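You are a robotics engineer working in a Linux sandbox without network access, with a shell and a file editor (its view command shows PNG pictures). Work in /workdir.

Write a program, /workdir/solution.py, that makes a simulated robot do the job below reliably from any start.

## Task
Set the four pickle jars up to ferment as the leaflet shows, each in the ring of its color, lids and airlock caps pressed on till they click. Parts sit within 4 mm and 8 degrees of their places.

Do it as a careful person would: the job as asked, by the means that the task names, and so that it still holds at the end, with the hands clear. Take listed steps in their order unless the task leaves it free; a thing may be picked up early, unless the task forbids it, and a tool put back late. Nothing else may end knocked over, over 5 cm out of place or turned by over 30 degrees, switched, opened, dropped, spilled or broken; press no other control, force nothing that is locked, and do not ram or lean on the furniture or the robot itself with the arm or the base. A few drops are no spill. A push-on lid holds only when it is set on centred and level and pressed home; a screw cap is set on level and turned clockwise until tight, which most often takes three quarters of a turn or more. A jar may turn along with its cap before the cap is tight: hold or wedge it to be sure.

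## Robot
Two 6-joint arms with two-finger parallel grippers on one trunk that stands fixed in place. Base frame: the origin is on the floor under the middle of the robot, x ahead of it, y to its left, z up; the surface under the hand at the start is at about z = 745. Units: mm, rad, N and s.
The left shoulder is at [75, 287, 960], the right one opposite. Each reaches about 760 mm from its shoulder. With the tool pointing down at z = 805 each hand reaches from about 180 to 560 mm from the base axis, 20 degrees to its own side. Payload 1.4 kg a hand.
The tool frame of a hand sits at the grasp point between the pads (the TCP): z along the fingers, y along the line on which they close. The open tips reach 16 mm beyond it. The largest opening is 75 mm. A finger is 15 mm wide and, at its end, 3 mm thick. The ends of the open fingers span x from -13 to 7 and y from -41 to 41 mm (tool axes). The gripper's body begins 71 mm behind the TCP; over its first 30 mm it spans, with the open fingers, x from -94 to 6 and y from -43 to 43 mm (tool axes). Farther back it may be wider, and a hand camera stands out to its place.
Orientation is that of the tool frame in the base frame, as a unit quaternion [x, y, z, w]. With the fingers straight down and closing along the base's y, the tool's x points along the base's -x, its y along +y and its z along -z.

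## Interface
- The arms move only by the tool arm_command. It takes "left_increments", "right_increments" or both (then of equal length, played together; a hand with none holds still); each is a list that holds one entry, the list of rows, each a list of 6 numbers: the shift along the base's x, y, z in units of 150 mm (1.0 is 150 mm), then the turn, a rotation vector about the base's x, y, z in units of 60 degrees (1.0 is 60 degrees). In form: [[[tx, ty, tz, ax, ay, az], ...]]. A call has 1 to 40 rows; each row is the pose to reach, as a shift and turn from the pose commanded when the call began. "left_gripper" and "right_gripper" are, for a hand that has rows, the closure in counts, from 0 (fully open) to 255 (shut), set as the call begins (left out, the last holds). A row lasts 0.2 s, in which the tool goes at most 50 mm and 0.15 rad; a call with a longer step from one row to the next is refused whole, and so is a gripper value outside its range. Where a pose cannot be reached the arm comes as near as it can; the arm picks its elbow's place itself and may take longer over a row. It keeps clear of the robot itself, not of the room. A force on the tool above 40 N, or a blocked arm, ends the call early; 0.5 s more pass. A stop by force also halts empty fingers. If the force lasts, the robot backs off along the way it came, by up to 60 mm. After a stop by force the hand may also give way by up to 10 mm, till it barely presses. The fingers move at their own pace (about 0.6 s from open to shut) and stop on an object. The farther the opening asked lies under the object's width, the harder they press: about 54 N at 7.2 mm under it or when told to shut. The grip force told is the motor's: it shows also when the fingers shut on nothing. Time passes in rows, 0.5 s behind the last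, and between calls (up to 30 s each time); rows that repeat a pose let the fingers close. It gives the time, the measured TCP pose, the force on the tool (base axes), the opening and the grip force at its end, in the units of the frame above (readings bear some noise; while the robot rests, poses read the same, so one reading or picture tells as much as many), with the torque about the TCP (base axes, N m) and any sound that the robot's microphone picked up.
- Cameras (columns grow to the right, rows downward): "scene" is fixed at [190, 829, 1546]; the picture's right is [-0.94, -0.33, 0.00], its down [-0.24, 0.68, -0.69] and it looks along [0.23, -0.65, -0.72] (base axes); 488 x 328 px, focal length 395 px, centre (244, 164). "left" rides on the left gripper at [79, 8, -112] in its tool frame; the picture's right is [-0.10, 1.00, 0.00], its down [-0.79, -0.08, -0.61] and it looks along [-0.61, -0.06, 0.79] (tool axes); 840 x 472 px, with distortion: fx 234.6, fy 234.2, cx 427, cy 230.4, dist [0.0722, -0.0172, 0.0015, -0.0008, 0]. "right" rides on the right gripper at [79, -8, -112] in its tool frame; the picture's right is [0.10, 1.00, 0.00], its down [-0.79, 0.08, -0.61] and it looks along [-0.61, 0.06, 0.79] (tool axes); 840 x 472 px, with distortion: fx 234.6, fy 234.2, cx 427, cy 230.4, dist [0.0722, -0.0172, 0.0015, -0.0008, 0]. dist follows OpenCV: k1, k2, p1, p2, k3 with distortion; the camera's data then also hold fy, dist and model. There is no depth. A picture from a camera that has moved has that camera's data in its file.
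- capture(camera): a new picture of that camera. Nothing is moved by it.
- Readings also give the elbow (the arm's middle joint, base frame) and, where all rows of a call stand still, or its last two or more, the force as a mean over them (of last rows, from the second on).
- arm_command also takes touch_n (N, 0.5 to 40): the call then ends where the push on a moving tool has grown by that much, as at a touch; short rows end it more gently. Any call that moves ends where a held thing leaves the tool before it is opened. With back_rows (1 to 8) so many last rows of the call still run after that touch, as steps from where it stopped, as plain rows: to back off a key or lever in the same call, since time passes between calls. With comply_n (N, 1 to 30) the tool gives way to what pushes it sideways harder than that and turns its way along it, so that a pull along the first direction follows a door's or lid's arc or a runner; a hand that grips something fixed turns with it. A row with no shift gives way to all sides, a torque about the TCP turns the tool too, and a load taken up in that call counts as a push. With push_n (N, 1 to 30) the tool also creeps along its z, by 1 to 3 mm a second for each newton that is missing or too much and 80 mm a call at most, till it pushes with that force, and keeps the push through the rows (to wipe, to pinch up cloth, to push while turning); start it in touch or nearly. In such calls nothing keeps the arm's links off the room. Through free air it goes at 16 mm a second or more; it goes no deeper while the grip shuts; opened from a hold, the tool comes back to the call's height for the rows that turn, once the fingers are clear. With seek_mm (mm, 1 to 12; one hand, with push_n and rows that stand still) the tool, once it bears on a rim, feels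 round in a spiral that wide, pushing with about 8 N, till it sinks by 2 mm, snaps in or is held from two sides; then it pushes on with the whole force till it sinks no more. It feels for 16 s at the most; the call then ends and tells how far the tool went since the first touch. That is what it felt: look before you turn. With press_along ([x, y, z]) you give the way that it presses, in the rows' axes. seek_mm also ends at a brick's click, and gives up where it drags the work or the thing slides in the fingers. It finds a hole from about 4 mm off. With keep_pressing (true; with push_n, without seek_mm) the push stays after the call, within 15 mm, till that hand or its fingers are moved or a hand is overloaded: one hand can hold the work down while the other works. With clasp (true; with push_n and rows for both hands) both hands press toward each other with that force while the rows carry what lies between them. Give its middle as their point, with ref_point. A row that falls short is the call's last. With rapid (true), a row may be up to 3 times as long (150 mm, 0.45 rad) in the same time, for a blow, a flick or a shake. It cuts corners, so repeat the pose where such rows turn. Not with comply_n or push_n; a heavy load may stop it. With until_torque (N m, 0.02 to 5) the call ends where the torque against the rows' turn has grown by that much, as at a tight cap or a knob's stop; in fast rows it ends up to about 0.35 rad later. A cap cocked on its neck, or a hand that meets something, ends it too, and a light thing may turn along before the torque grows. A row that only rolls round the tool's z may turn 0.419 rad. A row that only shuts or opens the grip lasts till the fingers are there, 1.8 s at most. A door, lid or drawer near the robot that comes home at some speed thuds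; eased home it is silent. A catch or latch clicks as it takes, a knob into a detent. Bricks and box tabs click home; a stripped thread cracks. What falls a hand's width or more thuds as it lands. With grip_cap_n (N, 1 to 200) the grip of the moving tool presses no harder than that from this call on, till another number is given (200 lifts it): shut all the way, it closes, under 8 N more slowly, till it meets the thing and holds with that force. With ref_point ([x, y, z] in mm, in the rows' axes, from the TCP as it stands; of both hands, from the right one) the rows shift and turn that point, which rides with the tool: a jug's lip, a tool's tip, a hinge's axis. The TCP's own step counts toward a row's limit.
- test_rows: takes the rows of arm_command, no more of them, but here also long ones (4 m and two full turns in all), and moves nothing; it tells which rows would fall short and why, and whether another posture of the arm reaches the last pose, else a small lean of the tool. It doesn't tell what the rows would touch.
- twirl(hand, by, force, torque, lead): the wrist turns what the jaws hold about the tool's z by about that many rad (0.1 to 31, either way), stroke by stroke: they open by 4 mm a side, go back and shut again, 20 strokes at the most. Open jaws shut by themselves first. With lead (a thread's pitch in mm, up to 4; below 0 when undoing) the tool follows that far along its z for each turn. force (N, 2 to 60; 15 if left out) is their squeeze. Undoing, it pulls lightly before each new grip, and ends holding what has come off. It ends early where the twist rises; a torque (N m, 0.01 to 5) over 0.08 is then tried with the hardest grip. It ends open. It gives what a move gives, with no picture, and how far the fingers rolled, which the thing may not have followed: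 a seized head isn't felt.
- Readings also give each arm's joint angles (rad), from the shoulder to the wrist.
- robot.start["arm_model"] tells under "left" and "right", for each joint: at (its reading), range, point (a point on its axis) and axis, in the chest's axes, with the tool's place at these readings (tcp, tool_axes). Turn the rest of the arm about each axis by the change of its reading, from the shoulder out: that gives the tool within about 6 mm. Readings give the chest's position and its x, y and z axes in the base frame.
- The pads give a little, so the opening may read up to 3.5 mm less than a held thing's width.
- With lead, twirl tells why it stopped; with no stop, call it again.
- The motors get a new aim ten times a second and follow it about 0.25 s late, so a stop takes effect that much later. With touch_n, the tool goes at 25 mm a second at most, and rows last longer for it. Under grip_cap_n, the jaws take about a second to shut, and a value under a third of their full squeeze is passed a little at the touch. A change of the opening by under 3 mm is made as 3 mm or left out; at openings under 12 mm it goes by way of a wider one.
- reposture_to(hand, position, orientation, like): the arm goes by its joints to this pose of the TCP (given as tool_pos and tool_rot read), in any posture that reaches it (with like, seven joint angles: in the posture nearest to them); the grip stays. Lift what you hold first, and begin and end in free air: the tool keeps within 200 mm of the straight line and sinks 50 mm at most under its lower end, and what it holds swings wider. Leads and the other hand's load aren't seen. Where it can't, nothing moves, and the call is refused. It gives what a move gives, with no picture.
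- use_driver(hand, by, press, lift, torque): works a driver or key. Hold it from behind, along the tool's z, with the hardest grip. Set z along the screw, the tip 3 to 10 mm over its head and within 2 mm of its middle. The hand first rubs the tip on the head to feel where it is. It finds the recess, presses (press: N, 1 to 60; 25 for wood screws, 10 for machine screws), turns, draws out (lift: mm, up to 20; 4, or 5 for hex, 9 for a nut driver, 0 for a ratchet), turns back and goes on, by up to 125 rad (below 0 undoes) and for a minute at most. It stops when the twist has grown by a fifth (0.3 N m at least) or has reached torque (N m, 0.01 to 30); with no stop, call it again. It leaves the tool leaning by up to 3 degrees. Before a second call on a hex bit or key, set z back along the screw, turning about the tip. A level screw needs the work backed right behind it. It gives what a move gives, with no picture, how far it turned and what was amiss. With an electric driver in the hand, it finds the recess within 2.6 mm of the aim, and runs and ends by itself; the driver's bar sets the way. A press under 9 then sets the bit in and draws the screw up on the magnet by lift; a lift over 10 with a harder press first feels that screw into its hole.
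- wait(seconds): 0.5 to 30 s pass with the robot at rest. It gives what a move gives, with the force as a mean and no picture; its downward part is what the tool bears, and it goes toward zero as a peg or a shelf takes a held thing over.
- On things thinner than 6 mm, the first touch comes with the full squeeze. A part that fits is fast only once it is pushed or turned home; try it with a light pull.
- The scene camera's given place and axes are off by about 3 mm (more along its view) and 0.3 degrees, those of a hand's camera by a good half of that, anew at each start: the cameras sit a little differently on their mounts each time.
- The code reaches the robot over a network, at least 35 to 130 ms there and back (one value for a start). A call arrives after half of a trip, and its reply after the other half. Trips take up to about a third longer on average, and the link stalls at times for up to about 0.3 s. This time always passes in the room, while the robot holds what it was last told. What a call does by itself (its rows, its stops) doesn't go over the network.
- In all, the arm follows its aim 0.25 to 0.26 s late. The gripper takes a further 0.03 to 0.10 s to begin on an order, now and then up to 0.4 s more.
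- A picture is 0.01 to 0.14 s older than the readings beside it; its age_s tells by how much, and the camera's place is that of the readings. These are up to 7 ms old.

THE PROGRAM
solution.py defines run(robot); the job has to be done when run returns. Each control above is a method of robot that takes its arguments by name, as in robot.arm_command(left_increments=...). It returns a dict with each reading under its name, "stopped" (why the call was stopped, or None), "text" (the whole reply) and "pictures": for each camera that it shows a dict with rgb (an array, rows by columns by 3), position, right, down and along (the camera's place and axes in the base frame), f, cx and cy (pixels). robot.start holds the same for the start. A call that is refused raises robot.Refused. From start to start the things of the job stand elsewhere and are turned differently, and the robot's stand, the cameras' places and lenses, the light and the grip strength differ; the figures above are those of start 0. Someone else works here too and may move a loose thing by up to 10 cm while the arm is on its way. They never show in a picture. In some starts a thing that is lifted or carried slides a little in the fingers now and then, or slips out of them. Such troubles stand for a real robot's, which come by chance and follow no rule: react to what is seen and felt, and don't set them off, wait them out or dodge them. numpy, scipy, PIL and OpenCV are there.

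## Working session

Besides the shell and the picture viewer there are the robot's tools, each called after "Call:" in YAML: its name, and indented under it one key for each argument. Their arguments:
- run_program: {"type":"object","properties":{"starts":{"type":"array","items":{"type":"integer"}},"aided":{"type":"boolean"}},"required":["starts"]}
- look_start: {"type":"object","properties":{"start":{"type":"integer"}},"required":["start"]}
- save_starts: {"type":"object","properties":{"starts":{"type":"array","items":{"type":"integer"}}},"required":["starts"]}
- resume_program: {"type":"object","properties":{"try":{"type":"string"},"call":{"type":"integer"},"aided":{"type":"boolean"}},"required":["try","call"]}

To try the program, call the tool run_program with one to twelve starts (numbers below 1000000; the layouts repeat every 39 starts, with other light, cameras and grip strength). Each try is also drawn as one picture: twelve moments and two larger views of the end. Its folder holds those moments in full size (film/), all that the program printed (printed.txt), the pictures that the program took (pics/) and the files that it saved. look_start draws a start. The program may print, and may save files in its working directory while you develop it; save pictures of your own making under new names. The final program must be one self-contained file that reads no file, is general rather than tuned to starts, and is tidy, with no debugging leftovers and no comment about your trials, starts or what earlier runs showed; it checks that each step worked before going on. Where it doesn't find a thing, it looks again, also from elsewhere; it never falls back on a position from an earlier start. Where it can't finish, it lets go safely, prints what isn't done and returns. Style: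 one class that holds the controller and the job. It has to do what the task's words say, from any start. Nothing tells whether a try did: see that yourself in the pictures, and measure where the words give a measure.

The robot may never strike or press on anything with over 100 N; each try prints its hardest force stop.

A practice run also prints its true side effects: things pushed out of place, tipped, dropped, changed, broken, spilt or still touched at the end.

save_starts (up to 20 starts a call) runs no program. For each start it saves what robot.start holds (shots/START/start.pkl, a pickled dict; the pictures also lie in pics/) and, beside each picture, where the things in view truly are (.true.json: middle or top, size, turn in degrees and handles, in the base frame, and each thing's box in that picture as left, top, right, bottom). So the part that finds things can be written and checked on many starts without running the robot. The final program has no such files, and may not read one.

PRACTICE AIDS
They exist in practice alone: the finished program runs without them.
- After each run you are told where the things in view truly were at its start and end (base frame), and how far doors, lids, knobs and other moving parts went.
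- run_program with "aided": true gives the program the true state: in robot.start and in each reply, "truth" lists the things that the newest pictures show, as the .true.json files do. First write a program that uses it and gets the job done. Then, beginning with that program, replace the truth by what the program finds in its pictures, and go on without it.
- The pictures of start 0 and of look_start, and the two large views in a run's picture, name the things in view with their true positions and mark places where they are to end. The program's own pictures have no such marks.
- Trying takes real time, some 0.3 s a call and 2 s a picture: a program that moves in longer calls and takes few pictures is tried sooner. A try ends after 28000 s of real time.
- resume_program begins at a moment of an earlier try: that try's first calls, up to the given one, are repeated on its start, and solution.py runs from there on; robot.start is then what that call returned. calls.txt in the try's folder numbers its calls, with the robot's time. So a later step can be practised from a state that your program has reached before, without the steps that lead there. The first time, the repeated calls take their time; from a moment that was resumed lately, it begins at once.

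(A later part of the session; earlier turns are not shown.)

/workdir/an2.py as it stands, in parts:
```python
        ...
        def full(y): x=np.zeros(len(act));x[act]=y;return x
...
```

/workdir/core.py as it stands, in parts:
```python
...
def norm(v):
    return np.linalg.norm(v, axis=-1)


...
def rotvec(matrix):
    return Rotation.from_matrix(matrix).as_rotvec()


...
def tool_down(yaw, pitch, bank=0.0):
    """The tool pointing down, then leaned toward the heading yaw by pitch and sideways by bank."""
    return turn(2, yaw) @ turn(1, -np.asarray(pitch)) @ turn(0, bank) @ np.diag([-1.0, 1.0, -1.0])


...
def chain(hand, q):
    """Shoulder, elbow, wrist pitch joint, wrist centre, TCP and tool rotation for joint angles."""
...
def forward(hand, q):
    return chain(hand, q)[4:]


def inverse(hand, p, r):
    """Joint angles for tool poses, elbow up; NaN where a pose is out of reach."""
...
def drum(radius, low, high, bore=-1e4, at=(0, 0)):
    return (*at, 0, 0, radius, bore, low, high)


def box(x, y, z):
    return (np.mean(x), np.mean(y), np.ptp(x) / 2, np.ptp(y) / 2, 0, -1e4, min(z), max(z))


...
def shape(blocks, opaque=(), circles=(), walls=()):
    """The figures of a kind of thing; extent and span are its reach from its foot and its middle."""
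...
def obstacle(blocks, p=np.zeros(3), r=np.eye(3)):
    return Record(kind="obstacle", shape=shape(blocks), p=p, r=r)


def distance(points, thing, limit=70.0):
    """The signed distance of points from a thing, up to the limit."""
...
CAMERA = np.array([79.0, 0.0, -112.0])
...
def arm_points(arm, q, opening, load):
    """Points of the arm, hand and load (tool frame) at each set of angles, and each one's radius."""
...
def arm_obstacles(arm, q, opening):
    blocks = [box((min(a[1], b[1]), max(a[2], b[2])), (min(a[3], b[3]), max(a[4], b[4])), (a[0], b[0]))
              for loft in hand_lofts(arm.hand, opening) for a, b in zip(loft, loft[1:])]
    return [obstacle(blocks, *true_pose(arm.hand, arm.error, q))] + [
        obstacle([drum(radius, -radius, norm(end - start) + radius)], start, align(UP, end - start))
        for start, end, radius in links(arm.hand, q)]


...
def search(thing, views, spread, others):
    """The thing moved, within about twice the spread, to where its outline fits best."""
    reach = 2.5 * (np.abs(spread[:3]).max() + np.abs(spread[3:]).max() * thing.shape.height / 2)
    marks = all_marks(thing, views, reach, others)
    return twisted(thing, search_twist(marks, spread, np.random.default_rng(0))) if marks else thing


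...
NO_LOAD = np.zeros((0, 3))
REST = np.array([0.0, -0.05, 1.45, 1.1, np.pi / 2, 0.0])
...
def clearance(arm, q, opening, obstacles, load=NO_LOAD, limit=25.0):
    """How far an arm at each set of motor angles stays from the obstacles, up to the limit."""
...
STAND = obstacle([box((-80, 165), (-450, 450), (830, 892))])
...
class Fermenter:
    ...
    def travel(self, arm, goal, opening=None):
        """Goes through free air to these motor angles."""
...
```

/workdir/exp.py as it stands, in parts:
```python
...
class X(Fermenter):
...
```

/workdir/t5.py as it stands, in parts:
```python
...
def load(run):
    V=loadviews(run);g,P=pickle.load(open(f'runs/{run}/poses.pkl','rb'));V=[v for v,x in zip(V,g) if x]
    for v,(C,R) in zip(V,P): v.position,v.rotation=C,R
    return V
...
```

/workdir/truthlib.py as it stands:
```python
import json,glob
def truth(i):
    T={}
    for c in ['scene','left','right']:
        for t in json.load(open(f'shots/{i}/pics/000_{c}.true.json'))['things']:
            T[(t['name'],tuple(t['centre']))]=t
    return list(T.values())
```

Call:
run_program:
  starts: [25]
  aided: true

```text
start 25: the program ran to its end; ended at 9 s after 6 calls; force stops 0; side effects: none; picture: runs/017_start25/film.png
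truly, at the start (base frame, mm): fermenting caddy middle [440.0, 50.0, 762.0], turned -90.0 degrees; cucumber pickle jar middle [530.0, 365.0, 804.0], turned -64.0 degrees; pickling weight middle [389.0, 318.0, 768.0], turned 66.0 degrees; airlock middle [274.0, -402.0, 775.0], turned -16.0 degrees; carrot pickle jar middle [388.0, 430.0, 804.0], turned -29.0 degrees; pickling weight middle [386.0, 229.0, 768.0], turned 5.0 degrees; airlock middle [528.0, -381.0, 775.0], turned -1.0 degrees; cabbage pickle jar middle [512.0, 483.0, 804.0], turned 18.0 degrees; pickling weight middle [297.0, 363.0, 768.0], turned 75.0 degrees; airlock middle [354.0, -329.0, 785.0], turned -163.0 degrees; lemon pickle jar middle [555.0, 279.0, 804.0], turned -99.0 degrees; pickling weight middle [321.0, 288.0, 768.0], turned 177.0 degrees; airlock middle [292.0, -281.0, 785.0], turned 9.0 degrees; fermenting lid middle [577.0, -143.0, 764.0], turned -153.0 degrees; airlock cap middle [306.0, -107.0, 761.0], turned 60.0 degrees; fermenting lid middle [510.0, -240.0, 768.0], turned -90.0 degrees
truly, at the end (base frame, mm): fermenting caddy middle [440.0, 50.0, 762.0], turned -90.0 degrees; cucumber pickle jar middle [530.0, 365.0, 804.0], turned -64.0 degrees; pickling weight middle [389.0, 318.0, 768.0], turned 66.0 degrees; airlock middle [274.0, -402.0, 775.0], turned -16.0 degrees; carrot pickle jar middle [388.0, 430.0, 804.0], turned -29.0 degrees; pickling weight middle [386.0, 229.0, 768.0], turned 5.0 degrees; airlock middle [528.0, -381.0, 775.0], turned -1.0 degrees; cabbage pickle jar middle [512.0, 483.0, 804.0], turned 18.0 degrees; pickling weight middle [297.0, 363.0, 768.0], turned 75.0 degrees; airlock middle [354.0, -329.0, 785.0], turned -163.0 degrees; lemon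 pickle jar middle [555.0, 279.0, 804.0], turned -99.0 degrees; pickling weight middle [321.0, 288.0, 768.0], turned 177.0 degrees; airlock middle [292.0, -281.0, 785.0], turned 9.0 degrees; fermenting lid middle [577.0, -143.0, 764.0], turned -153.0 degrees; airlock cap middle [306.0, -107.0, 761.0], turned 60.0 degrees; fermenting lid middle [510.0, -240.0, 768.0], turned -90.0 degrees
.0]\nleft joints allow a turn about the tool's z of: [0.0, -1.571]\nchest position: [0.1, 0.1, 960.0]\nchest axes: [[1.0, 0.0, 0.0], [0.0, 1.0, 0.0], [0.0, 0.0, 1.0]]", 'time_s': 6.5, 'left_tool_pos': [232.8, 235.6, 951.7], 'left_tool_rot': [-0.084, 0.933, -0.037, 0.347], 'left_ft_force': [-1.0, -3.4, 4.5], 'left_wrist_torque': [0.06, 0.05, 0.07], 'left_grip_width': 75.0, 'left_finger_force': 0.1, 'left_joint angles': [0.51, -0.881, 0.0, 2.546, 0.824, 1.885, 0.583], 'left_elbow': [-100.1, 389.9, 1128.0], 'left hand out of reach, approached as far as the arm can': "row 2 (row 2: the arm would meet the robot's body; short by 23.0 mm and 0.052 rad)", "left joints allow a turn about the tool's z of": [0.0, -1.571], 'pictures': {}}
[-0.65, -1.14, 2.67, 0.74, 1.13, -0.64]
time_s: 7.6
left_tool_pos: [232.2, 235.5, 951.0]
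left_tool_rot: [-0.079, 0.934, -0.039, 0.346]
left_ft_force: [-0.2, -3.4, 4.3]
left_mean force: [-0.38, -3.74, 3.9]
left_wrist_torque: [0.07, 0.08, 0.11]
left_grip_width: 75.0
left_finger_force: 0.1
left_joint angles: [0.51, -0.881, 0.0, 2.548, 0.824, 1.878, 0.574]
left_elbow: [-100.1, 389.9, 1128.0]
right_tool_pos: [404.1, -299.7, 1105.9]
right_tool_rot: [0.003, 0.949, 0.0, 0.316]
right_ft_force: [-0.8, -1.3, -4.6]
right_mean force: [-0.46, -1.23, -3.75]
right_wrist_torque: [-0.09, 0.1, 0.08]
right_grip_width: 75.0
right_finger_force: 0.1
right_joint angles: [0.0, -0.059, 0.0, 1.457, 1.101, 1.573, 0.005]
right_elbow: [63.9, -299.7, 1224.0]
left joints allow a turn about the tool's z of: [0.0, -1.571]
chest position: [0.1, 0.1, 960.0]
chest axes: [[1.0, 0.0, 0.0], [0.0, 1.0, 0.0], [0.0, 0.0, 1.0]]
time_s: 8.8
left_tool_pos: [269.4, 238.1, 938.3]
left_tool_rot: [-0.078, 0.94, -0.031, 0.331]
left_ft_force: [-3.8, -1.7, -3.0]
left_mean force: [-3.33, -1.28, -3.66]
left_wrist_torque: [0.04, 0.08, 0.11]
left_grip_width: 75.0
left_finger_force: 0.0
left_joint angles: [0.367, -0.688, 0.0, 2.538, 0.646, 1.791, 0.459]
left_elbow: [-78.0, 352.9, 1164.0]
right_tool_pos: [404.0, -299.8, 1106.2]
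right_tool_rot: [0.002, 0.949, 0.0, 0.316]
right_ft_force: [-0.4, -2.3, -3.7]
right_mean force: [-0.28, -1.08, -3.95]
right_wrist_torque: [-0.09, 0.09, 0.04]
right_grip_width: 75.0
right_finger_force: 0.0
right_joint angles: [0.002, -0.059, 0.0, 1.457, 1.101, 1.573, 0.005]
right_elbow: [63.9, -299.7, 1224.0]
left joints allow a turn about the tool's z of: [2.793, -1.745]
chest position: [0.1, 0.1, 960.0]
chest axes: [[1.0, 0.0, 0.0], [0.0, 1.0, 0.0], [0.0, 0.0, 1.0]]
```

```bash
cd /workdir; head -2 runs/017_start25/printed.txt | cut -c1-1500; python3 -c "
import pickle
d=pickle.load(open('/workdir/shots/33/start.pkl','rb'));print([(j['range']) for j in d['arm_model']['left']['joints']] if 'joints' in d['arm_model']['left'] else d['arm_model']['left'])"
```

```text
[[0.65, -0.84, 2.54, 0.83, 1.97, 0.72], [-0.64, -1.12, 2.66, 0.76, 1.15, -0.63]]
{'stopped': None, 'text': "left hand would fall short: row 2, 3, 4, 5, 6, 7, 8, 9, 10, 11, 12, 13 (row 2: the arm would meet the robot's body; short by 6.0 mm and 0.017 rad; another posture of the arm reaches the last pose)", 'left hand would fall short': "row 2, 3, 4, 5, 6, 7, 8, 9, 10, 11, 12, 13 (row 2: the arm would meet the robot's body; short by 6.0 mm and 0.017 rad; another posture of the arm reaches the last pose)", 'pictures': {}}
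{'at': [0.74944, 0.24522, 0.0, 1.59942, 1.29102, 1.55701, 0.73217], 'range': [[-2.58309, 3.01942], [-1.53589, 2.05949], [0.0, 0.0], [0.03491, 3.05433], [-1.53589, 1.53589], [0.03491, 3.10669], [-2.05949, 2.05949]], 'point': [[60.0, 300.0, -40.9], [74.6, 286.4, 0.0], [74.6, 286.4, 0.0], [121.6, 242.7, 256.1], [306.1, 71.0, 247.6], [335.4, 43.8, 173.8], [306.3, 70.2, 138.3]], 'axis': [[0.0, 0.0, -1.0], [0.6812, 0.7321, 0.0], [0.0, 0.0, 0.0], [0.6812, 0.7321, 0.0], [0.6812, 0.7321, 0.0], [0.7321, -0.6812, 0.0059], [0.0051, 0.0141, 0.9999]], 'slides': [False, False, False, False, False, False, False], 'tcp': [261.6, 69.1, 7.5], 'tool_axes': [[-0.9998, 0.0173, 0.0049], [0.0172, 0.9998, -0.0142], [-0.0051, -0.0141, -0.9999]]}
```

```bash
cd /workdir; cat > solution.py <<'E'
import sys; sys.path.insert(0,'/workdir')
from exp import *
def rows(h,q0,Q):
    p,r=forward(h,np.vstack([q0,Q]));return [np.hstack([(p[1:]-p[0])/150,rotvec(r[1:]@r[0].T)/(np.pi/3)]).tolist()]
def run(robot):
    s=X(robot);s.log=[];L,R=s.arms
    s.fixtures=[STAND,obstacle([box((150,900),(-900,900),(700,880))])]
    s.travel(R,REST+[-1.2,0,0,0,0,0]);s.travel(L,REST)
    g=np.random.default_rng(int(s.reading['left_tool_pos'][0]));out=[]
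    for phase,n in ((0,260),(1,120)):
        if phase: s.travel(R,inverse('right',np.array([430,-20,930.]),tool_down(.65+g.normal()*.4,g.uniform(0,.8))))
        k=0
        while k<n:
            q=g.uniform([-1.5,-1.3,.45,-1.53,.1,-2.05],[1.9,2.0,3.05,1.53,3.0,2.05]);p,r=forward('left',q)
            if not(760<p[2]<1250 and p[0]>120 and r[2,2]<.5): continue
            if phase and norm(p-[430,-20,1000])>220: continue
            k+=1;Q=np.linspace(L.aim,q,31)[1:]
            try: t=robot.test_rows(left_increments=rows('left',L.aim,Q))['text']
            except robot.Refused as e: t='REF'+str(e)
            out.append((phase,Q,t,R.aim))
    pickle.dump(out,open('tests.pkl','wb'))
E
```

```text
(no output)
```

Call:
run_program:
  starts: [25,18,3]
  aided: true

```text
start 25: the program ran to its end; ended at 37 s after 383 calls; force stops 0; side effects: none; picture: runs/018_start25/film.png
truly, at the start (base frame, mm): fermenting caddy middle [440.0, 50.0, 762.0], turned -90.0 degrees; cucumber pickle jar middle [530.0, 365.0, 804.0], turned -64.0 degrees; pickling weight middle [389.0, 318.0, 768.0], turned 66.0 degrees; airlock middle [274.0, -402.0, 775.0], turned -16.0 degrees; carrot pickle jar middle [388.0, 430.0, 804.0], turned -29.0 degrees; pickling weight middle [386.0, 229.0, 768.0], turned 5.0 degrees; airlock middle [528.0, -381.0, 775.0], turned -1.0 degrees; cabbage pickle jar middle [512.0, 483.0, 804.0], turned 18.0 degrees; pickling weight middle [297.0, 363.0, 768.0], turned 75.0 degrees; airlock middle [354.0, -329.0, 785.0], turned -163.0 degrees; lemon pickle jar middle [555.0, 279.0, 804.0], turned -99.0 degrees; pickling weight middle [321.0, 288.0, 768.0], turned 177.0 degrees; airlock middle [292.0, -281.0, 785.0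], turned 9.0 degrees; fermenting lid middle [577.0, -143.0, 764.0], turned -153.0 degrees; airlock cap middle [306.0, -107.0, 761.0], turned 60.0 degrees; fermenting lid middle [510.0, -240.0, 768.0], turned -90.0 degrees
truly, at the end (base frame, mm): fermenting caddy middle [440.0, 50.0, 762.0], turned -90.0 degrees; cucumber pickle jar middle [530.0, 365.0, 804.0], turned -64.0 degrees; pickling weight middle [389.0, 318.0, 768.0], turned 66.0 degrees; airlock middle [274.0, -402.0, 775.0], turned -16.0 degrees; carrot pickle jar middle [388.0, 430.0, 804.0], turned -29.0 degrees; pickling weight middle [386.0, 229.0, 768.0], turned 5.0 degrees; airlock middle [528.0, -381.0, 775.0], turned -1.0 degrees; cabbage pickle jar middle [512.0, 483.0, 804.0], turned 18.0 degrees; pickling weight middle [297.0, 363.0, 768.0], turned 75.0 degrees; airlock middle [354.0, -329.0, 785.0], turned -163.0 degrees; lemon pickle jar middle [555.0, 279.0, 804.0], turned -99.0 degrees; pickling weight middle [321.0, 288.0, 768.0], turned 177.0 degrees; airlock middle [292.0, -281.0, 785.0], turned 9.0 degrees; fermenting lid middle [577.0, -143.0, 764.0], turned -153.0 degrees; airlock cap middle [306.0, -107.0, 761.0], turned 60.0 degrees; fermenting lid middle [510.0, -240.0, 768.0], turned -90.0 degrees

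start 18: the program ran to its end; ended at 38 s after 383 calls; force stops 0; side effects: none; picture: runs/018_start18/film.png
truly, at the start (base frame, mm): fermenting caddy middle [463.0, 120.0, 762.0], turned -83.0 degrees; cucumber pickle jar middle [582.0, 387.0, 804.0], turned -134.0 degrees; pickling weight middle [453.0, 412.0, 768.0], turned 117.0 degrees; airlock middle [627.0, -348.0, 775.0], turned 171.0 degrees; carrot pickle jar middle [479.0, 495.0, 804.0], turned -102.0 degrees; pickling weight middle [531.0, 289.0, 768.0], turned 179.0 degrees; airlock middle [516.0, -332.0, 775.0], turned 25.0 degrees; cabbage pickle jar middle [569.0, 500.0, 804.0], turned -82.0 degrees; pickling weight middle [353.0, 510.0, 768.0], turned 5.0 degrees; airlock middle [392.0, -237.0, 785.0], turned -63.0 degrees; lemon pickle jar middle [378.0, 328.0, 804.0], turned 14.0 degrees; pickling weight middle [348.0, 404.0, 768.0], turned 8.0 degrees; airlock middle [352.0, -354.0, 775.0], turned 24.0 degrees; fermenting lid middle [587.0, -98.0, 768.0], turned 25.0 degrees; airlock cap middle [331.0, -83.0, 761.0], turned -144.0 degrees; fermenting lid middle [560.0, -190.0, 768.0], turned -90.0 degrees
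truly, at the end (base frame, mm): fermenting caddy middle [463.0, 120.0, 762.0], turned -83.0 degrees; cucumber pickle jar middle [582.0, 387.0, 804.0], turned -134.0 degrees; pickling weight middle [453.0, 412.0, 768.0], turned 117.0 degrees; airlock middle [627.0, -348.0, 775.0], turned 171.0 degrees; carrot pickle jar middle [479.0, 495.0, 804.0], turned -102.0 degrees; pickling weight middle [531.0, 289.0, 768.0], turned 179.0 degrees; airlock middle [516.0, -332.0, 775.0], turned 25.0 degrees; cabbage pickle jar middle [569.0, 500.0, 804.0], turned -82.0 degrees; pickling weight middle [353.0, 510.0, 768.0], turned 5.0 degrees; airlock middle [392.0, -237.0, 785.0], turned -63.0 degrees; lemon pickle jar middle [378.0, 328.0, 804.0], turned 14.0 degrees; pickling weight middle [348.0, 404.0, 768.0], turned 8.0 degrees; airlock middle [352.0, -354.0, 775.0], turned 24.0 degrees; fermenting lid middle [587.0, -98.0, 768.0], turned 25.0 degrees; airlock cap middle [331.0, -83.0, 761.0], turned -144.0 degrees; fermenting lid middle [560.0, -190.0, 768.0], turned -90.0 degrees

start 3: the program ran to its end; ended at 51 s after 383 calls; force stops 0; side effects: none; picture: runs/018_start3/film.png
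truly, at the start (base frame, mm): fermenting caddy middle [392.0, 1.0, 762.0], turned -94.0 degrees; cucumber pickle jar middle [564.0, 279.0, 804.0], turned -83.0 degrees; pickling weight middle [453.0, 287.0, 768.0], turned 163.0 degrees; airlock middle [541.0, -420.0, 785.0], turned -57.0 degrees; carrot pickle jar middle [420.0, 379.0, 804.0], turned 48.0 degrees; pickling weight middle [345.0, 176.0, 768.0], turned 108.0 degrees; airlock middle [484.0, -451.0, 775.0], turned 28.0 degrees; cabbage pickle jar middle [521.0, 407.0, 804.0], turned -7.0 degrees; pickling weight middle [334.0, 435.0, 764.0], turned -11.0 degrees; airlock middle [401.0, -393.0, 785.0], turned -166.0 degrees; lemon pickle jar middle [461.0, 200.0, 804.0], turned 159.0 degrees; pickling weight middle [606.0, 419.0, 766.0], turned -133.0 degrees; airlock middle [612.0, -402.0, 775.0], turned -16.0 degrees; fermenting lid middle [576.0, -189.0, 768.0], turned 157.0 degrees; airlock cap middle [364.0, -186.0, 761.0], turned -86.0 degrees; fermenting lid middle [561.0, -304.0, 768.0], turned -95.0 degrees
truly, at the end (base frame, mm): fermenting caddy middle [392.0, 1.0, 762.0], turned -94.0 degrees; cucumber pickle jar middle [564.0, 279.0, 804.0], turned -83.0 degrees; pickling weight middle [453.0, 287.0, 768.0], turned 163.0 degrees; airlock middle [541.0, -420.0, 785.0], turned -57.0 degrees; carrot pickle jar middle [420.0, 379.0, 804.0], turned 48.0 degrees; pickling weight middle [345.0, 176.0, 768.0], turned 108.0 degrees; airlock middle [484.0, -451.0, 775.0], turned 28.0 degrees; cabbage pickle jar middle [521.0, 407.0, 804.0], turned -7.0 degrees; pickling weight middle [334.0, 435.0, 764.0], turned -11.0 degrees; airlock middle [401.0, -393.0, 785.0], turned -166.0 degrees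; lemon pickle jar middle [461.0, 200.0, 804.0], turned 159.0 degrees; pickling weight middle [606.0, 419.0, 766.0], turned -133.0 degrees; airlock middle [612.0, -402.0, 775.0], turned -16.0 degrees; fermenting lid middle [576.0, -189.0, 768.0], turned 157.0 degrees; airlock cap middle [364.0, -186.0, 761.0], turned -86.0 degrees; fermenting lid middle [561.0, -304.0, 768.0], turned -95.0 degrees
```

```bash
cd /workdir; cat > t17.py <<'E'
from tl import *
import re,glob,collections
D=sum((pickle.load(open(f,'rb')) for f in glob.glob('runs/018_*/tests.pkl')),[])
C=collections.Counter();ok=[];bad=[];pre=[]
for ph,Q,t,qr in D:
    m=re.search(r'\(row (\d+): ([^;]*);',t)
    C[ph,m.group(2) if m else t[:60]]+=1
    n=int(m.group(1))-1 if m else 30
    ok+=[(ph,q,qr) for q in Q[:n]]
    if m: bad.append((ph,Q[n],qr,m.group(2),Q[n-1]))
for k in C: print(k,C[k])
pickle.dump((ok,bad),open('selfcol.pkl','wb'))
import cv2
im=np.full((900,1800,3),255,np.uint8)
def pts(q):
    sh,el,kn,wr,p,r=chain('left',q);return el,kn,wr,p,p+r@CAMERA
def put(x,y,k,c,s): cv2.circle(im,(int(k%3*600+x),int(k//3*450+y)),s,c,-1)
for S,c,s in (([o[1] for o in ok if o[0]==0],(200,200,200),1),([b[1] for b in bad if b[0]==0],(0,0,255),2)):
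  for q in S:
    el,kn,wr,p,cam=pts(q)
    put(300+q[1]*140,440-q[2]*140,0,c,s);put(300+q[2]*90,225-q[3]*140,1,c,s);put(q[4]*180,225-q[5]*100,2,c,s)
    put(300-el[1]*.6+180,300-el[0]*.6,3,c,s);put(300-wr[1]*.5+150,330-wr[0]*.5,4,c,s);put(np.hypot(wr[0]-60,wr[1]-300),300-(wr[2]-960)*.5,5,c,s)
cv2.imwrite('v/a.png',im)
E
OMP_NUM_THREADS=1 python3 t17.py
```

```text
(0, 'every row is in reach') 621
(0, "the arm would meet the robot's body") 132
(0, 'the arm would meet the other arm') 9
(0, 'the arm is stretched') 3
(0, "the arm can't take that pose from this posture") 6
(0, 'joint 6 at its end (1 is at the shoulder)') 3
(0, 'joint 3 at its end (1 is at the shoulder)') 6
(1, 'every row is in reach') 204
(1, 'the arm would meet the other arm') 150
(1, "the arm would meet the robot's body") 3
(1, 'joint 4 at its end (1 is at the shoulder)') 3
```

View /workdir/v/a.png

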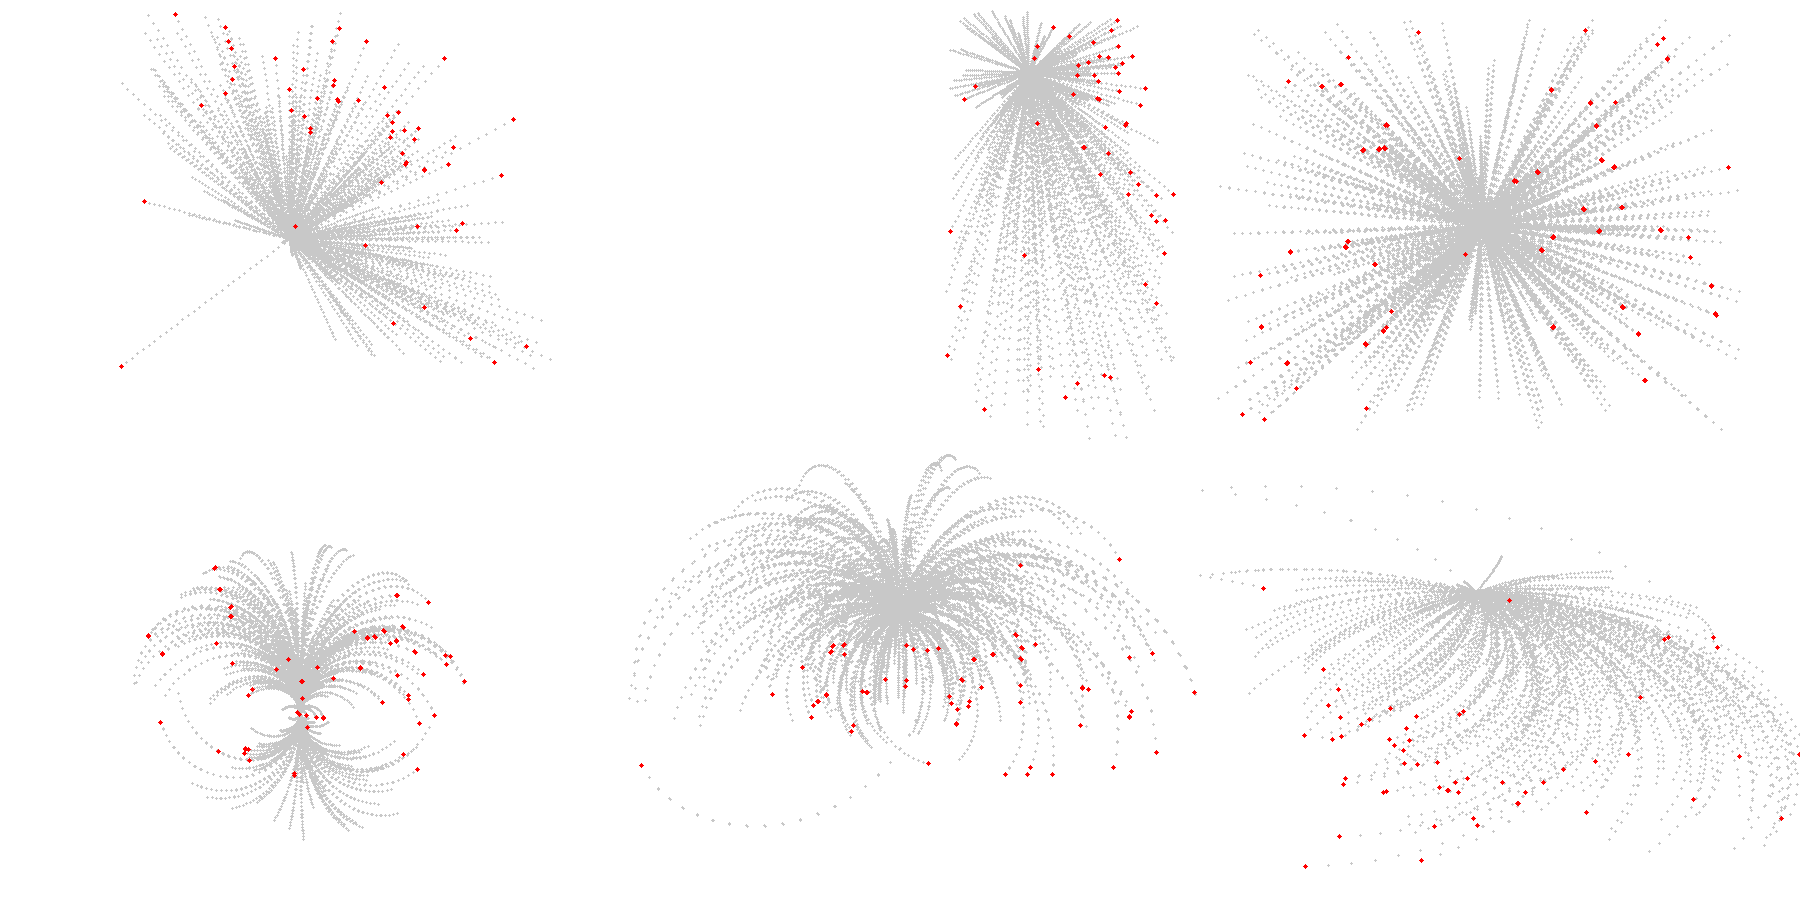

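```bash
cd /workdir; cat > t18.py <<'E'
from tl import *
ok,bad=pickle.load(open('selfcol.pkl','rb'))
L=Record(hand='left',error=np.zeros(24));R=Record(hand='right',error=np.zeros(24))
B=np.unique(np.array([b[1] for b in bad if 'body' in b[3]]),axis=0);G=np.unique(np.array([o[1] for o in ok if o[0]==0]),axis=0)
def gaps(Q,obs,skip=4):
    P,rad=arm_points(L,Q,75,NO_LOAD);n=P.shape[1];keep=np.r_[:n-15,n-15+skip:n]
    return np.array([(distance(P[:,keep].reshape(-1,3),o,200.).reshape(len(Q),-1)-rad[keep]).min(1) for o in obs]).T
obs=[STAND,obstacle([drum(45,880,1000,at=(60,300))]),obstacle([drum(30,880,1700,at=(0,0))])]
gb=gaps(B,obs);gg=gaps(G,obs)
for q,g in sorted(zip(B.tolist(),gb.tolist()),key=lambda x:min(x[1])): print(np.array(q),np.array(g).round(0),forward('left',np.array(q))[0].round(0))
print(np.sort(gg,0)[:30:3].T)
A=[b for b in bad if 'other' in b[3]]
ga=np.array([clearance(L,b[1][None],75,arm_obstacles(R,b[2],75),limit=150.)[0] for b in A]);print(np.unique(ga.round()))
go=np.array([clearance(L,b[4][None],75,arm_obstacles(R,b[2],75),limit=150.)[0] for b in A]);print(np.unique(go.round()))
for b in bad[:400]:
    if 'body' not in b[3] and 'other' not in b[3]: print(b[3],b[1])
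E
OMP_NUM_THREADS=1 python3 t18.py | awk '!s[$0]++'
```

```text
[1.76 0.08 2.22 0.9  2.57 1.87] [-15. 153. -59.] [126.  17. 905.]
[ 1.73 -0.03  1.53  0.72  2.87 -0.91] [158. 158. -57.] [ 180.  -25. 1230.]
[1.2  0.62 2.32 0.51 2.34 0.18] [-51.  64.  92.] [228. 174. 771.]
[1.19 0.62 2.32 0.51 2.35 0.17] [-49.  64.  94.] [230. 175. 771.]
[1.19 0.62 2.32 0.51 2.34 0.17] [-49.  64.  94.] [229. 175. 771.]
[ 1.79  0.03  2.31  1.2   2.22 -0.06] [ -3.  52. -48.] [132. 155. 924.]
[ 1.8   0.03  2.31  1.2   2.22 -0.06] [ -3.  52. -48.] [132. 155. 924.]
[1.7  0.07 2.2  0.9  2.54 1.8 ] [ -7. 156. -45.] [137.  18. 908.]
[ 1.65  0.75  1.97 -1.13  2.86 -0.89] [-33. 158. -36.] [ 193. -154.  924.]
[ 1.65  0.75  1.97 -1.13  2.86 -0.89] [-33. 158. -35.] [ 194. -153.  924.]
[-0.93  0.47  2.85 -0.56  0.78  1.41] [-35.  66. 158.] [304. 379. 792.]
[-0.93  0.47  2.85 -0.56  0.78  1.41] [-35.  66. 158.] [305. 379. 792.]
[ 0.96 -0.53  2.95  0.03  2.31  1.22] [-35.  24. 116.] [257. 161. 862.]
[-0.52 -0.17  2.73  0.97  0.48 -1.38] [-34.  16. 158.] [194. 230. 877.]
[-0.52 -0.17  2.73  0.97  0.49 -1.38] [-34.  16. 158.] [194. 231. 877.]
[-0.52 -0.17  2.73  0.97  0.48 -1.38] [-34.  16. 158.] [195. 231. 877.]
[1.26 0.84 1.53 1.27 1.95 1.35] [-33. 158.  26.] [175.  16. 793.]
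[0.69 1.1  2.09 1.16 2.23 0.65] [-33.  59. 158.] [176. 309. 787.]
[0.87 0.89 1.93 0.93 1.87 0.52] [-33. 125. 147.] [206. 171. 738.]
[0.87 0.89 1.93 0.93 1.88 0.52] [-33. 125. 148.] [207. 172. 739.]
[1.4  0.44 2.05 0.28 2.78 0.5 ] [-33. 158.  39.] [266. -19. 885.]
[1.4  0.44 2.05 0.28 2.78 0.5 ] [-32. 158.  39.] [266. -19. 885.]
[0.88 0.89 1.93 0.93 1.87 0.54] [-32. 126. 144.] [205. 170. 738.]
[0.68 1.1  2.09 1.16 2.23 0.64] [-32.  59. 158.] [176. 310. 787.]
[0.68 1.1  2.09 1.16 2.23 0.64] [-32.  59. 158.] [177. 310. 787.]
[ 1.38  1.39  0.56 -0.05  1.47 -0.3 ] [-31. 158.  49.] [ 200. -431.  858.]
[ 1.   -0.51  2.84  0.03  1.02 -1.06] [-31.  47.  69.] [154.  52. 881.]
[ 0.36  0.24  2.57  0.37  0.82 -0.17] [-30.  28. 158.] [179. 139. 805.]
[-1.2  -0.89  3.04  0.22  1.44  0.67] [-30.  -3.  87.] [175. 462. 850.]
[ 0.75  0.23  2.84  0.21  2.44 -1.09] [-29.  55. 158.] [246. 334. 829.]
[ 0.75  0.23  2.84  0.21  2.44 -1.09] [-29.  55. 158.] [247. 334. 829.]
[ 0.75  0.23  2.84  0.21  2.43 -1.09] [-29.  55. 158.] [247. 334. 829.]
[ 0.97 -0.49  2.79  0.07  1.04 -1.02] [-28.  57.  71.] [169.  51. 888.]
[ 0.09 -0.47  2.67  0.86  1.06 -0.86] [-22.  35. 158.] [180. 238. 862.]
[ 0.09 -0.47  2.67  0.86  1.06 -0.87] [-22.  35. 158.] [180. 238. 862.]
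[ 0.09 -0.47  2.67  0.86  1.07 -0.87] [-22.  35. 158.] [180. 238. 862.]
[ 1.44  0.66  2.27 -1.08  2.84 -0.61] [-22. 156.  28.] [275. -52. 880.]
[ 1.25  1.12  1.5   1.19  2.72 -0.13] [-21. 158.  82.] [306.  53. 811.]
[ 1.44  0.66  2.27 -1.08  2.84 -0.61] [-21. 156.  28.] [276. -51. 880.]
[ 1.44  0.66  2.27 -1.08  2.84 -0.61] [-21. 156.  28.] [276. -52. 880.]
[ 1.24  1.12  1.5   1.19  2.72 -0.13] [-21. 158.  82.] [306.  54. 811.]
[ 1.24  1.12  1.5   1.19  2.71 -0.13] [-21. 158.  82.] [306.  54. 811.]
[-0.57  1.03  2.72 -0.42  0.5  -0.27] [-20.  69. 158.] [204. 226. 707.]
[-1.22  0.27  2.42  1.46  0.54 -1.63] [-18.  21. 158.] [203. 340. 912.]
[ 0.14  0.03  2.65  0.29  0.34 -0.51] [-18.  49. 158.] [217. 127. 879.]
[ 0.13  0.03  2.65  0.29  0.34 -0.51] [-18.  49. 158.] [218. 127. 879.]
[ 0.13  0.03  2.65  0.29  0.34 -0.51] [-18.  49. 158.] [218. 128. 878.]
[1.21 1.22 0.72 0.9  1.21 1.92] [-17. 158.  97.] [ 181. -292.  818.]
[-0.62  0.74  2.21  1.21  1.04  0.99] [-16.  71. 158.] [226. 276. 841.]
[1.21 1.22 0.72 0.9  1.21 1.92] [-16. 158.  97.] [ 182. -292.  818.]
[1.21 1.22 0.72 0.9  1.21 1.92] [-16. 158.  97.] [ 182. -292.  817.]
[-0.62  0.74  2.21  1.21  1.03  0.99] [-16.  72. 158.] [227. 276. 841.]
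[ 1.08  0.85  2.22  0.36  2.35 -0.81] [-16. 158. 122.] [285. 174. 740.]
[-0.61  0.74  2.21  1.21  1.03  1.01] [-15.  71. 158.] [227. 274. 841.]
[ 1.08  0.85  2.22  0.36  2.35 -0.82] [-14. 158. 123.] [286. 175. 741.]
[ 1.08  0.85  2.22  0.36  2.35 -0.82] [-14. 158. 123.] [286. 175. 740.]
[-0.49  0.24  2.53  0.22  0.81 -0.23] [-14.  60. 158.] [299. 307. 803.]
[ 0.91  0.7   2.34 -1.09  0.34 -1.02] [-14. 149. 115.] [ 205. -119.  840.]
[ 0.91  0.7   2.34 -1.09  0.34 -1.02] [-14. 149. 115.] [ 204. -119.  840.]
[-0.49  0.24  2.53  0.22  0.81 -0.23] [-14.  60. 158.] [299. 306. 804.]
[ 0.91  0.7   2.34 -1.09  0.34 -1.02] [-14. 149. 114.] [ 204. -119.  840.]
[-0.49  0.24  2.53  0.22  0.81 -0.22] [-14.  59. 158.] [299. 305. 804.]
[0.8  0.73 2.04 0.55 1.75 0.45] [-13. 141. 158.] [246. 125. 719.]
[-0.2   0.28  2.94 -0.2   0.28 -1.38] [-11.  41. 158.] [232. 184. 803.]
[0.79 0.73 2.04 0.55 1.75 0.43] [-11. 140. 158.] [248. 127. 719.]
[-0.2   0.28  2.94 -0.2   0.28 -1.38] [-11.  41. 158.] [232. 185. 803.]
[ 0.93  0.76  1.98  1.14  1.9  -0.25] [-11. 125. 157.] [211. 204. 809.]
[0.79 0.73 2.04 0.55 1.76 0.43] [-11. 140. 158.] [249. 128. 719.]
[-0.53  1.44  1.89  1.35  0.97 -0.4 ] [-11.  85. 158.] [163. 268. 775.]
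[ 0.78  0.65  2.16  1.07  1.96 -1.02] [-10. 103. 158.] [240. 260. 816.]
[-0.53  1.44  1.89  1.35  0.97 -0.39] [-10.  86. 158.] [163. 267. 775.]
[ 0.73  0.6   2.52  0.72  2.56 -0.05] [-10.  27. 158.] [224. 341. 837.]
[ 0.92  0.76  1.98  1.14  1.9  -0.26] [-10. 125. 158.] [212. 205. 809.]
[ 0.77  0.65  2.16  1.07  1.96 -1.03] [-10. 103. 158.] [241. 261. 815.]
[ 0.72  0.6   2.52  0.72  2.56 -0.06] [ -9.  28. 158.] [224. 342. 837.]
[ 0.77  0.65  2.16  1.07  1.97 -1.03] [ -9. 103. 158.] [242. 262. 816.]
[ 0.92  0.76  1.98  1.14  1.9  -0.26] [ -9. 125. 158.] [213. 205. 810.]
[ 0.72  0.6   2.52  0.72  2.56 -0.06] [ -9.  28. 158.] [225. 342. 838.]
[-1.1   0.27  2.43  1.27  0.68  1.38] [ -9.  42. 158.] [262. 351. 927.]
[ 1.19  1.16  1.54 -1.03  0.92 -1.19] [ -8. 158.  98.] [ 239. -327.  829.]
[ 1.19  1.16  1.54 -1.03  0.92 -1.19] [ -7. 158.  98.] [ 240. -327.  829.]
[-0.58  0.82  2.15  1.31  1.03  0.76] [ -6.  74. 158.] [221. 272. 853.]
[-0.58  0.82  2.15  1.31  1.02  0.76] [ -6.  75. 158.] [222. 271. 853.]
[-0.57  0.82  2.15  1.31  1.03  0.77] [ -5.  75. 158.] [222. 270. 853.]
[0.06 0.13 2.44 0.95 2.2  0.99] [ -4.  49. 158.] [193. 361. 844.]
[0.06 0.13 2.44 0.95 2.2  0.99] [ -4.  50. 158.] [193. 360. 844.]
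[ 1.14 -0.7   2.39  1.13  2.3   0.59] [ 66.  -3. 119.] [200. 217. 978.]
[ 1.14 -0.7   2.39  1.13  2.3   0.58] [ 67.  -2. 121.] [201. 218. 978.]
[ 1.14 -0.7   2.39  1.13  2.3   0.58] [ 66.  -2. 121.] [201. 218. 978.]
[-1.09  1.53  2.29  0.69  0.99  0.76] [ -1.  88. 158.] [153. 228. 734.]
[-1.1   1.53  2.29  0.69  1.    0.76] [ -1.  88. 158.] [153. 228. 734.]
[-1.1   1.53  2.29  0.69  0.99  0.76] [ -1.  88. 158.] [153. 228. 734.]
[ 0.09 -0.48  2.58  1.2   2.17  1.22] [ -0.   2. 158.] [153. 352. 894.]
[-1.16  1.06  1.97  1.07  0.91  0.75] [  3. 133. 158.] [242. 403. 771.]
[-1.16  1.06  1.97  1.07  0.91  0.75] [  3. 134. 158.] [243. 403. 771.]
[-1.16  1.06  1.97  1.07  0.91  0.75] [  4. 134. 158.] [243. 403. 771.]
[ 0.83 -0.53  2.48  1.16  1.96 -0.12] [  5.  23. 158.] [179. 270. 927.]
[ 0.83 -0.53  2.48  1.16  1.96 -0.12] [  5.  23. 158.] [179. 271. 927.]
[ 0.83 -0.53  2.48  1.16  1.96 -0.12] [  5.  23. 158.] [180. 272. 927.]
[ 0.27 -0.08  2.5   0.71  2.13  0.17] [ 45.  17. 158.] [240. 335. 859.]
[ 0.27 -0.08  2.5   0.71  2.13  0.16] [ 45.  17. 158.] [240. 337. 859.]
[ 0.27 -0.08  2.5   0.71  2.13  0.16] [ 45.  17. 158.] [240. 336. 859.]
[-1.13 -1.11  1.7   1.41  0.93 -1.83] [158. 152.  46.] [ 156.  350. 1228.]
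[-1.13 -1.11  1.7   1.41  0.93 -1.83] [158. 152.  46.] [ 156.  349. 1228.]
[[-32.81 -32.57 -32.33 -30.64 -29.42 -28.97 -25.48 -24.74 -23.11 -22.83]
 [  5.54   6.56   8.59   9.54  16.92  17.33  18.71  18.76  18.81  20.74]
 [-52.45 -45.64 -38.79 -36.11 -27.69 -23.4  -21.45 -20.61 -17.13 -16.57]]
[-44. -42. -41. -37. -35. -34. -31. -30. -29. -28. -27. -26. -25. -24. -23. -22. -21. -20. -19. -18. -17. -16. -15. -14. -13. -12. -11. -10.  -9.  -8.  -7.  -5.  -4.  -2.  -1.   1.   8.]
[-32. -31. -30. -29. -27. -26. -25. -23. -21. -20. -19. -18. -17. -16. -15. -14. -13. -12. -11. -10.  -9.  -8.  -6.  -5.  -4.  -3.  -2.  -1.   1.   2.   3.   4.   7.   8.   9.  16.  18.]
the arm is stretched [ 0.86  1.62  0.67 -0.58  0.24 -1.9 ]
the arm can't take that pose from this posture [ 1.51 -1.28  0.52 -0.93  2.73 -0.32]
joint 6 at its end (1 is at the shoulder) [-1.04 -0.06  2.35  1.39  0.83  1.67]
joint 3 at its end (1 is at the shoulder) [ 0.92  0.42  2.42  1.08  2.47 -1.56]
joint 3 at its end (1 is at the shoulder) [-0.87  0.66  2.21  1.03  0.49  1.44]
the arm can't take that pose from this posture [ 0.58  0.58  1.84 -1.23  0.36 -1.94]
joint 4 at its end (1 is at the shoulder) [ 0.63 -0.07  2.64 -1.04  0.25 -1.92]
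joint 6 at its end (1 is at the shoulder) [-1.04 -0.06  2.35  1.39  0.83  1.68]
joint 3 at its end (1 is at the shoulder) [ 0.92  0.42  2.42  1.08  2.47 -1.55]
```

```bash
cd /workdir
cat t14.py; grep -l SURVEY t*.py; grep -l -i greedy *.py; head -50 t11.py
```

```text
from tl import *
from truthlib import truth
D=pickle.load(open('anch.pkl','rb'));ims=[]
for (V,T),st in list(zip(D,(25,32,23,33,14,22,26,38,4)))[::2]:
    t=T[0];yaw=truth(st)[0]['yaw'];print(st,yaw,np.degrees(np.arctan2(t.r[1,0],t.r[0,0])));R=turn(2,np.radians(yaw))
    g=np.arange(-110,110,.5);P=np.stack(np.broadcast_arrays(g[None],-g[:,None],35.),-1)@R.T+t.p
    A=[]
    for v in V:
        uv,d=project(v,P);uv=uv.astype(np.float32);ok=(d>0)&(cv2.remap(v.free,uv,None,0)>0)
        if norm(v.position-t.p)<450: A.append(np.where(ok[...,None],cv2.remap(v.rgb,uv,None,1).astype(float),np.nan))
    im=np.nan_to_num(np.nanmedian(A,0)).astype(np.uint8)[...,::-1].copy()
    for at in RING_PLACES.values():
        for r in (31,37):
            for a in np.arange(0,6.28,.15): cv2.circle(im,(int((at[0]+r*np.cos(a)+110)*16),int((110-at[1]+r*np.sin(a))*16)),4,(255,255,255),-1,cv2.LINE_AA,3)
    ims.append(cv2.resize(im,None,fx=1.4,fy=1.4))
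sheet(ims[:3],3)
from tl import *
V,err,pts=survey('011_start25');v0=V[0];p0,r0=forward('left',v0.q);c=r0.T@(v0.told[0]-p0);Rc=r0.T@v0.told[1];free=V[1].free
rng=np.random.default_rng(0);N=30000
P=np.c_[rng.integers(22,50,N)*10,rng.integers(8,56,N)*10,rng.integers(93,103,N)*10].astype(float);A=np.c_[rng.integers(-20,21,N)*5,rng.integers(0,11,N)*5,rng.integers(-6,7,N)*5*(rng.random(N)<.5)]
R=tool_down(*np.radians(A).T);q=inverse('left',P,R);ok=joint_room(q)>.2
arm=Record(hand='left',error=ERROR_MEAN*0)
P,A,R,q=P[ok],A[ok],R[ok],q[ok]
leaf=obstacle([box((-300,0),(-350,350),(-400,400))],np.array([560,0,745.]),turn(1,np.radians(31))@turn(2,np.pi))
ok=np.concatenate([clearance(arm,x,75,[STAND,obstacle([box((150,900),(-900,900),(700,890))]),leaf],limit=30)>=29 for x in np.array_split(q,20)]);P,A,R,q=P[ok],A[ok],R[ok],q[ok];print(len(q))
G=np.array([(x,y,z) for x in range(230,731,50) for y in range(-150,651,50) for z in (765,)],float)
wt=np.where(G[:,1]<50,.5,1)*np.where((G[:,0]>650)|(G[:,1]>560),.5,1)
I=[]
for p,r in zip(P,R):
    v=Record(**{**vars(v0),'position':p+r@c,'rotation':r@Rc});uv,d=project(v,G);i=np.round(uv).astype(int)
    s=(d>0)&(i>=20).all(1)&(i<[820,452]).all(1);s[s]=free[i[s,1],i[s,0]]>0
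    ray=G-v.position;D=norm(ray);u=ray/D[:,None]
    I.append((s*(280/D)**2)[:,None,None]*(np.eye(3)-u[:,:,None]*u[:,None]))
I=np.array(I,np.float32);X=np.c_[np.ones(len(q)),(q-q.mean(0))[:,[0,1,3,4,5]]/[.5,.3,.4,.4,.8]]
sel=list(rng.choice(len(q),11))
for it in range(44):
    sel.pop(0);H=I[sel].sum(0)+np.eye(3,dtype=np.float32)*.15;J=X[sel].T@X[sel]+np.eye(6)*.1
    sub=rng.choice(len(q),2500,replace=False) if it<33 else np.arange(len(q))
    sc=np.log(np.linalg.det(H+I[sub]))@wt/wt.sum()+.25*np.log(1+np.einsum('ni,ij,nj->n',X[sub],np.linalg.inv(J),X[sub]))
    sel.append(sub[sc.argmax()])
print(sc.max())
D=np.abs(q[sel][:,None]-q[sel]).max(-1);best=None
for k in range(20000):
    o=rng.permutation(11) if best is None else best[1].copy()
    a,b=np.sort(rng.choice(12,2,replace=False));o[a:b]=o[a:b][::-1];L=D[o[1:],o[:-1]].sum()
    if best is None or L<best[0]: best=(L,o)
sel=np.array(sel)[best[1]]
print([tuple(int(x) for x in np.r_[P[k],A[k]]) for k in sel]);print(q[sel])
print((np.trace(I[sel],axis1=2,axis2=3)>0).sum(0).reshape(11,-1))
```

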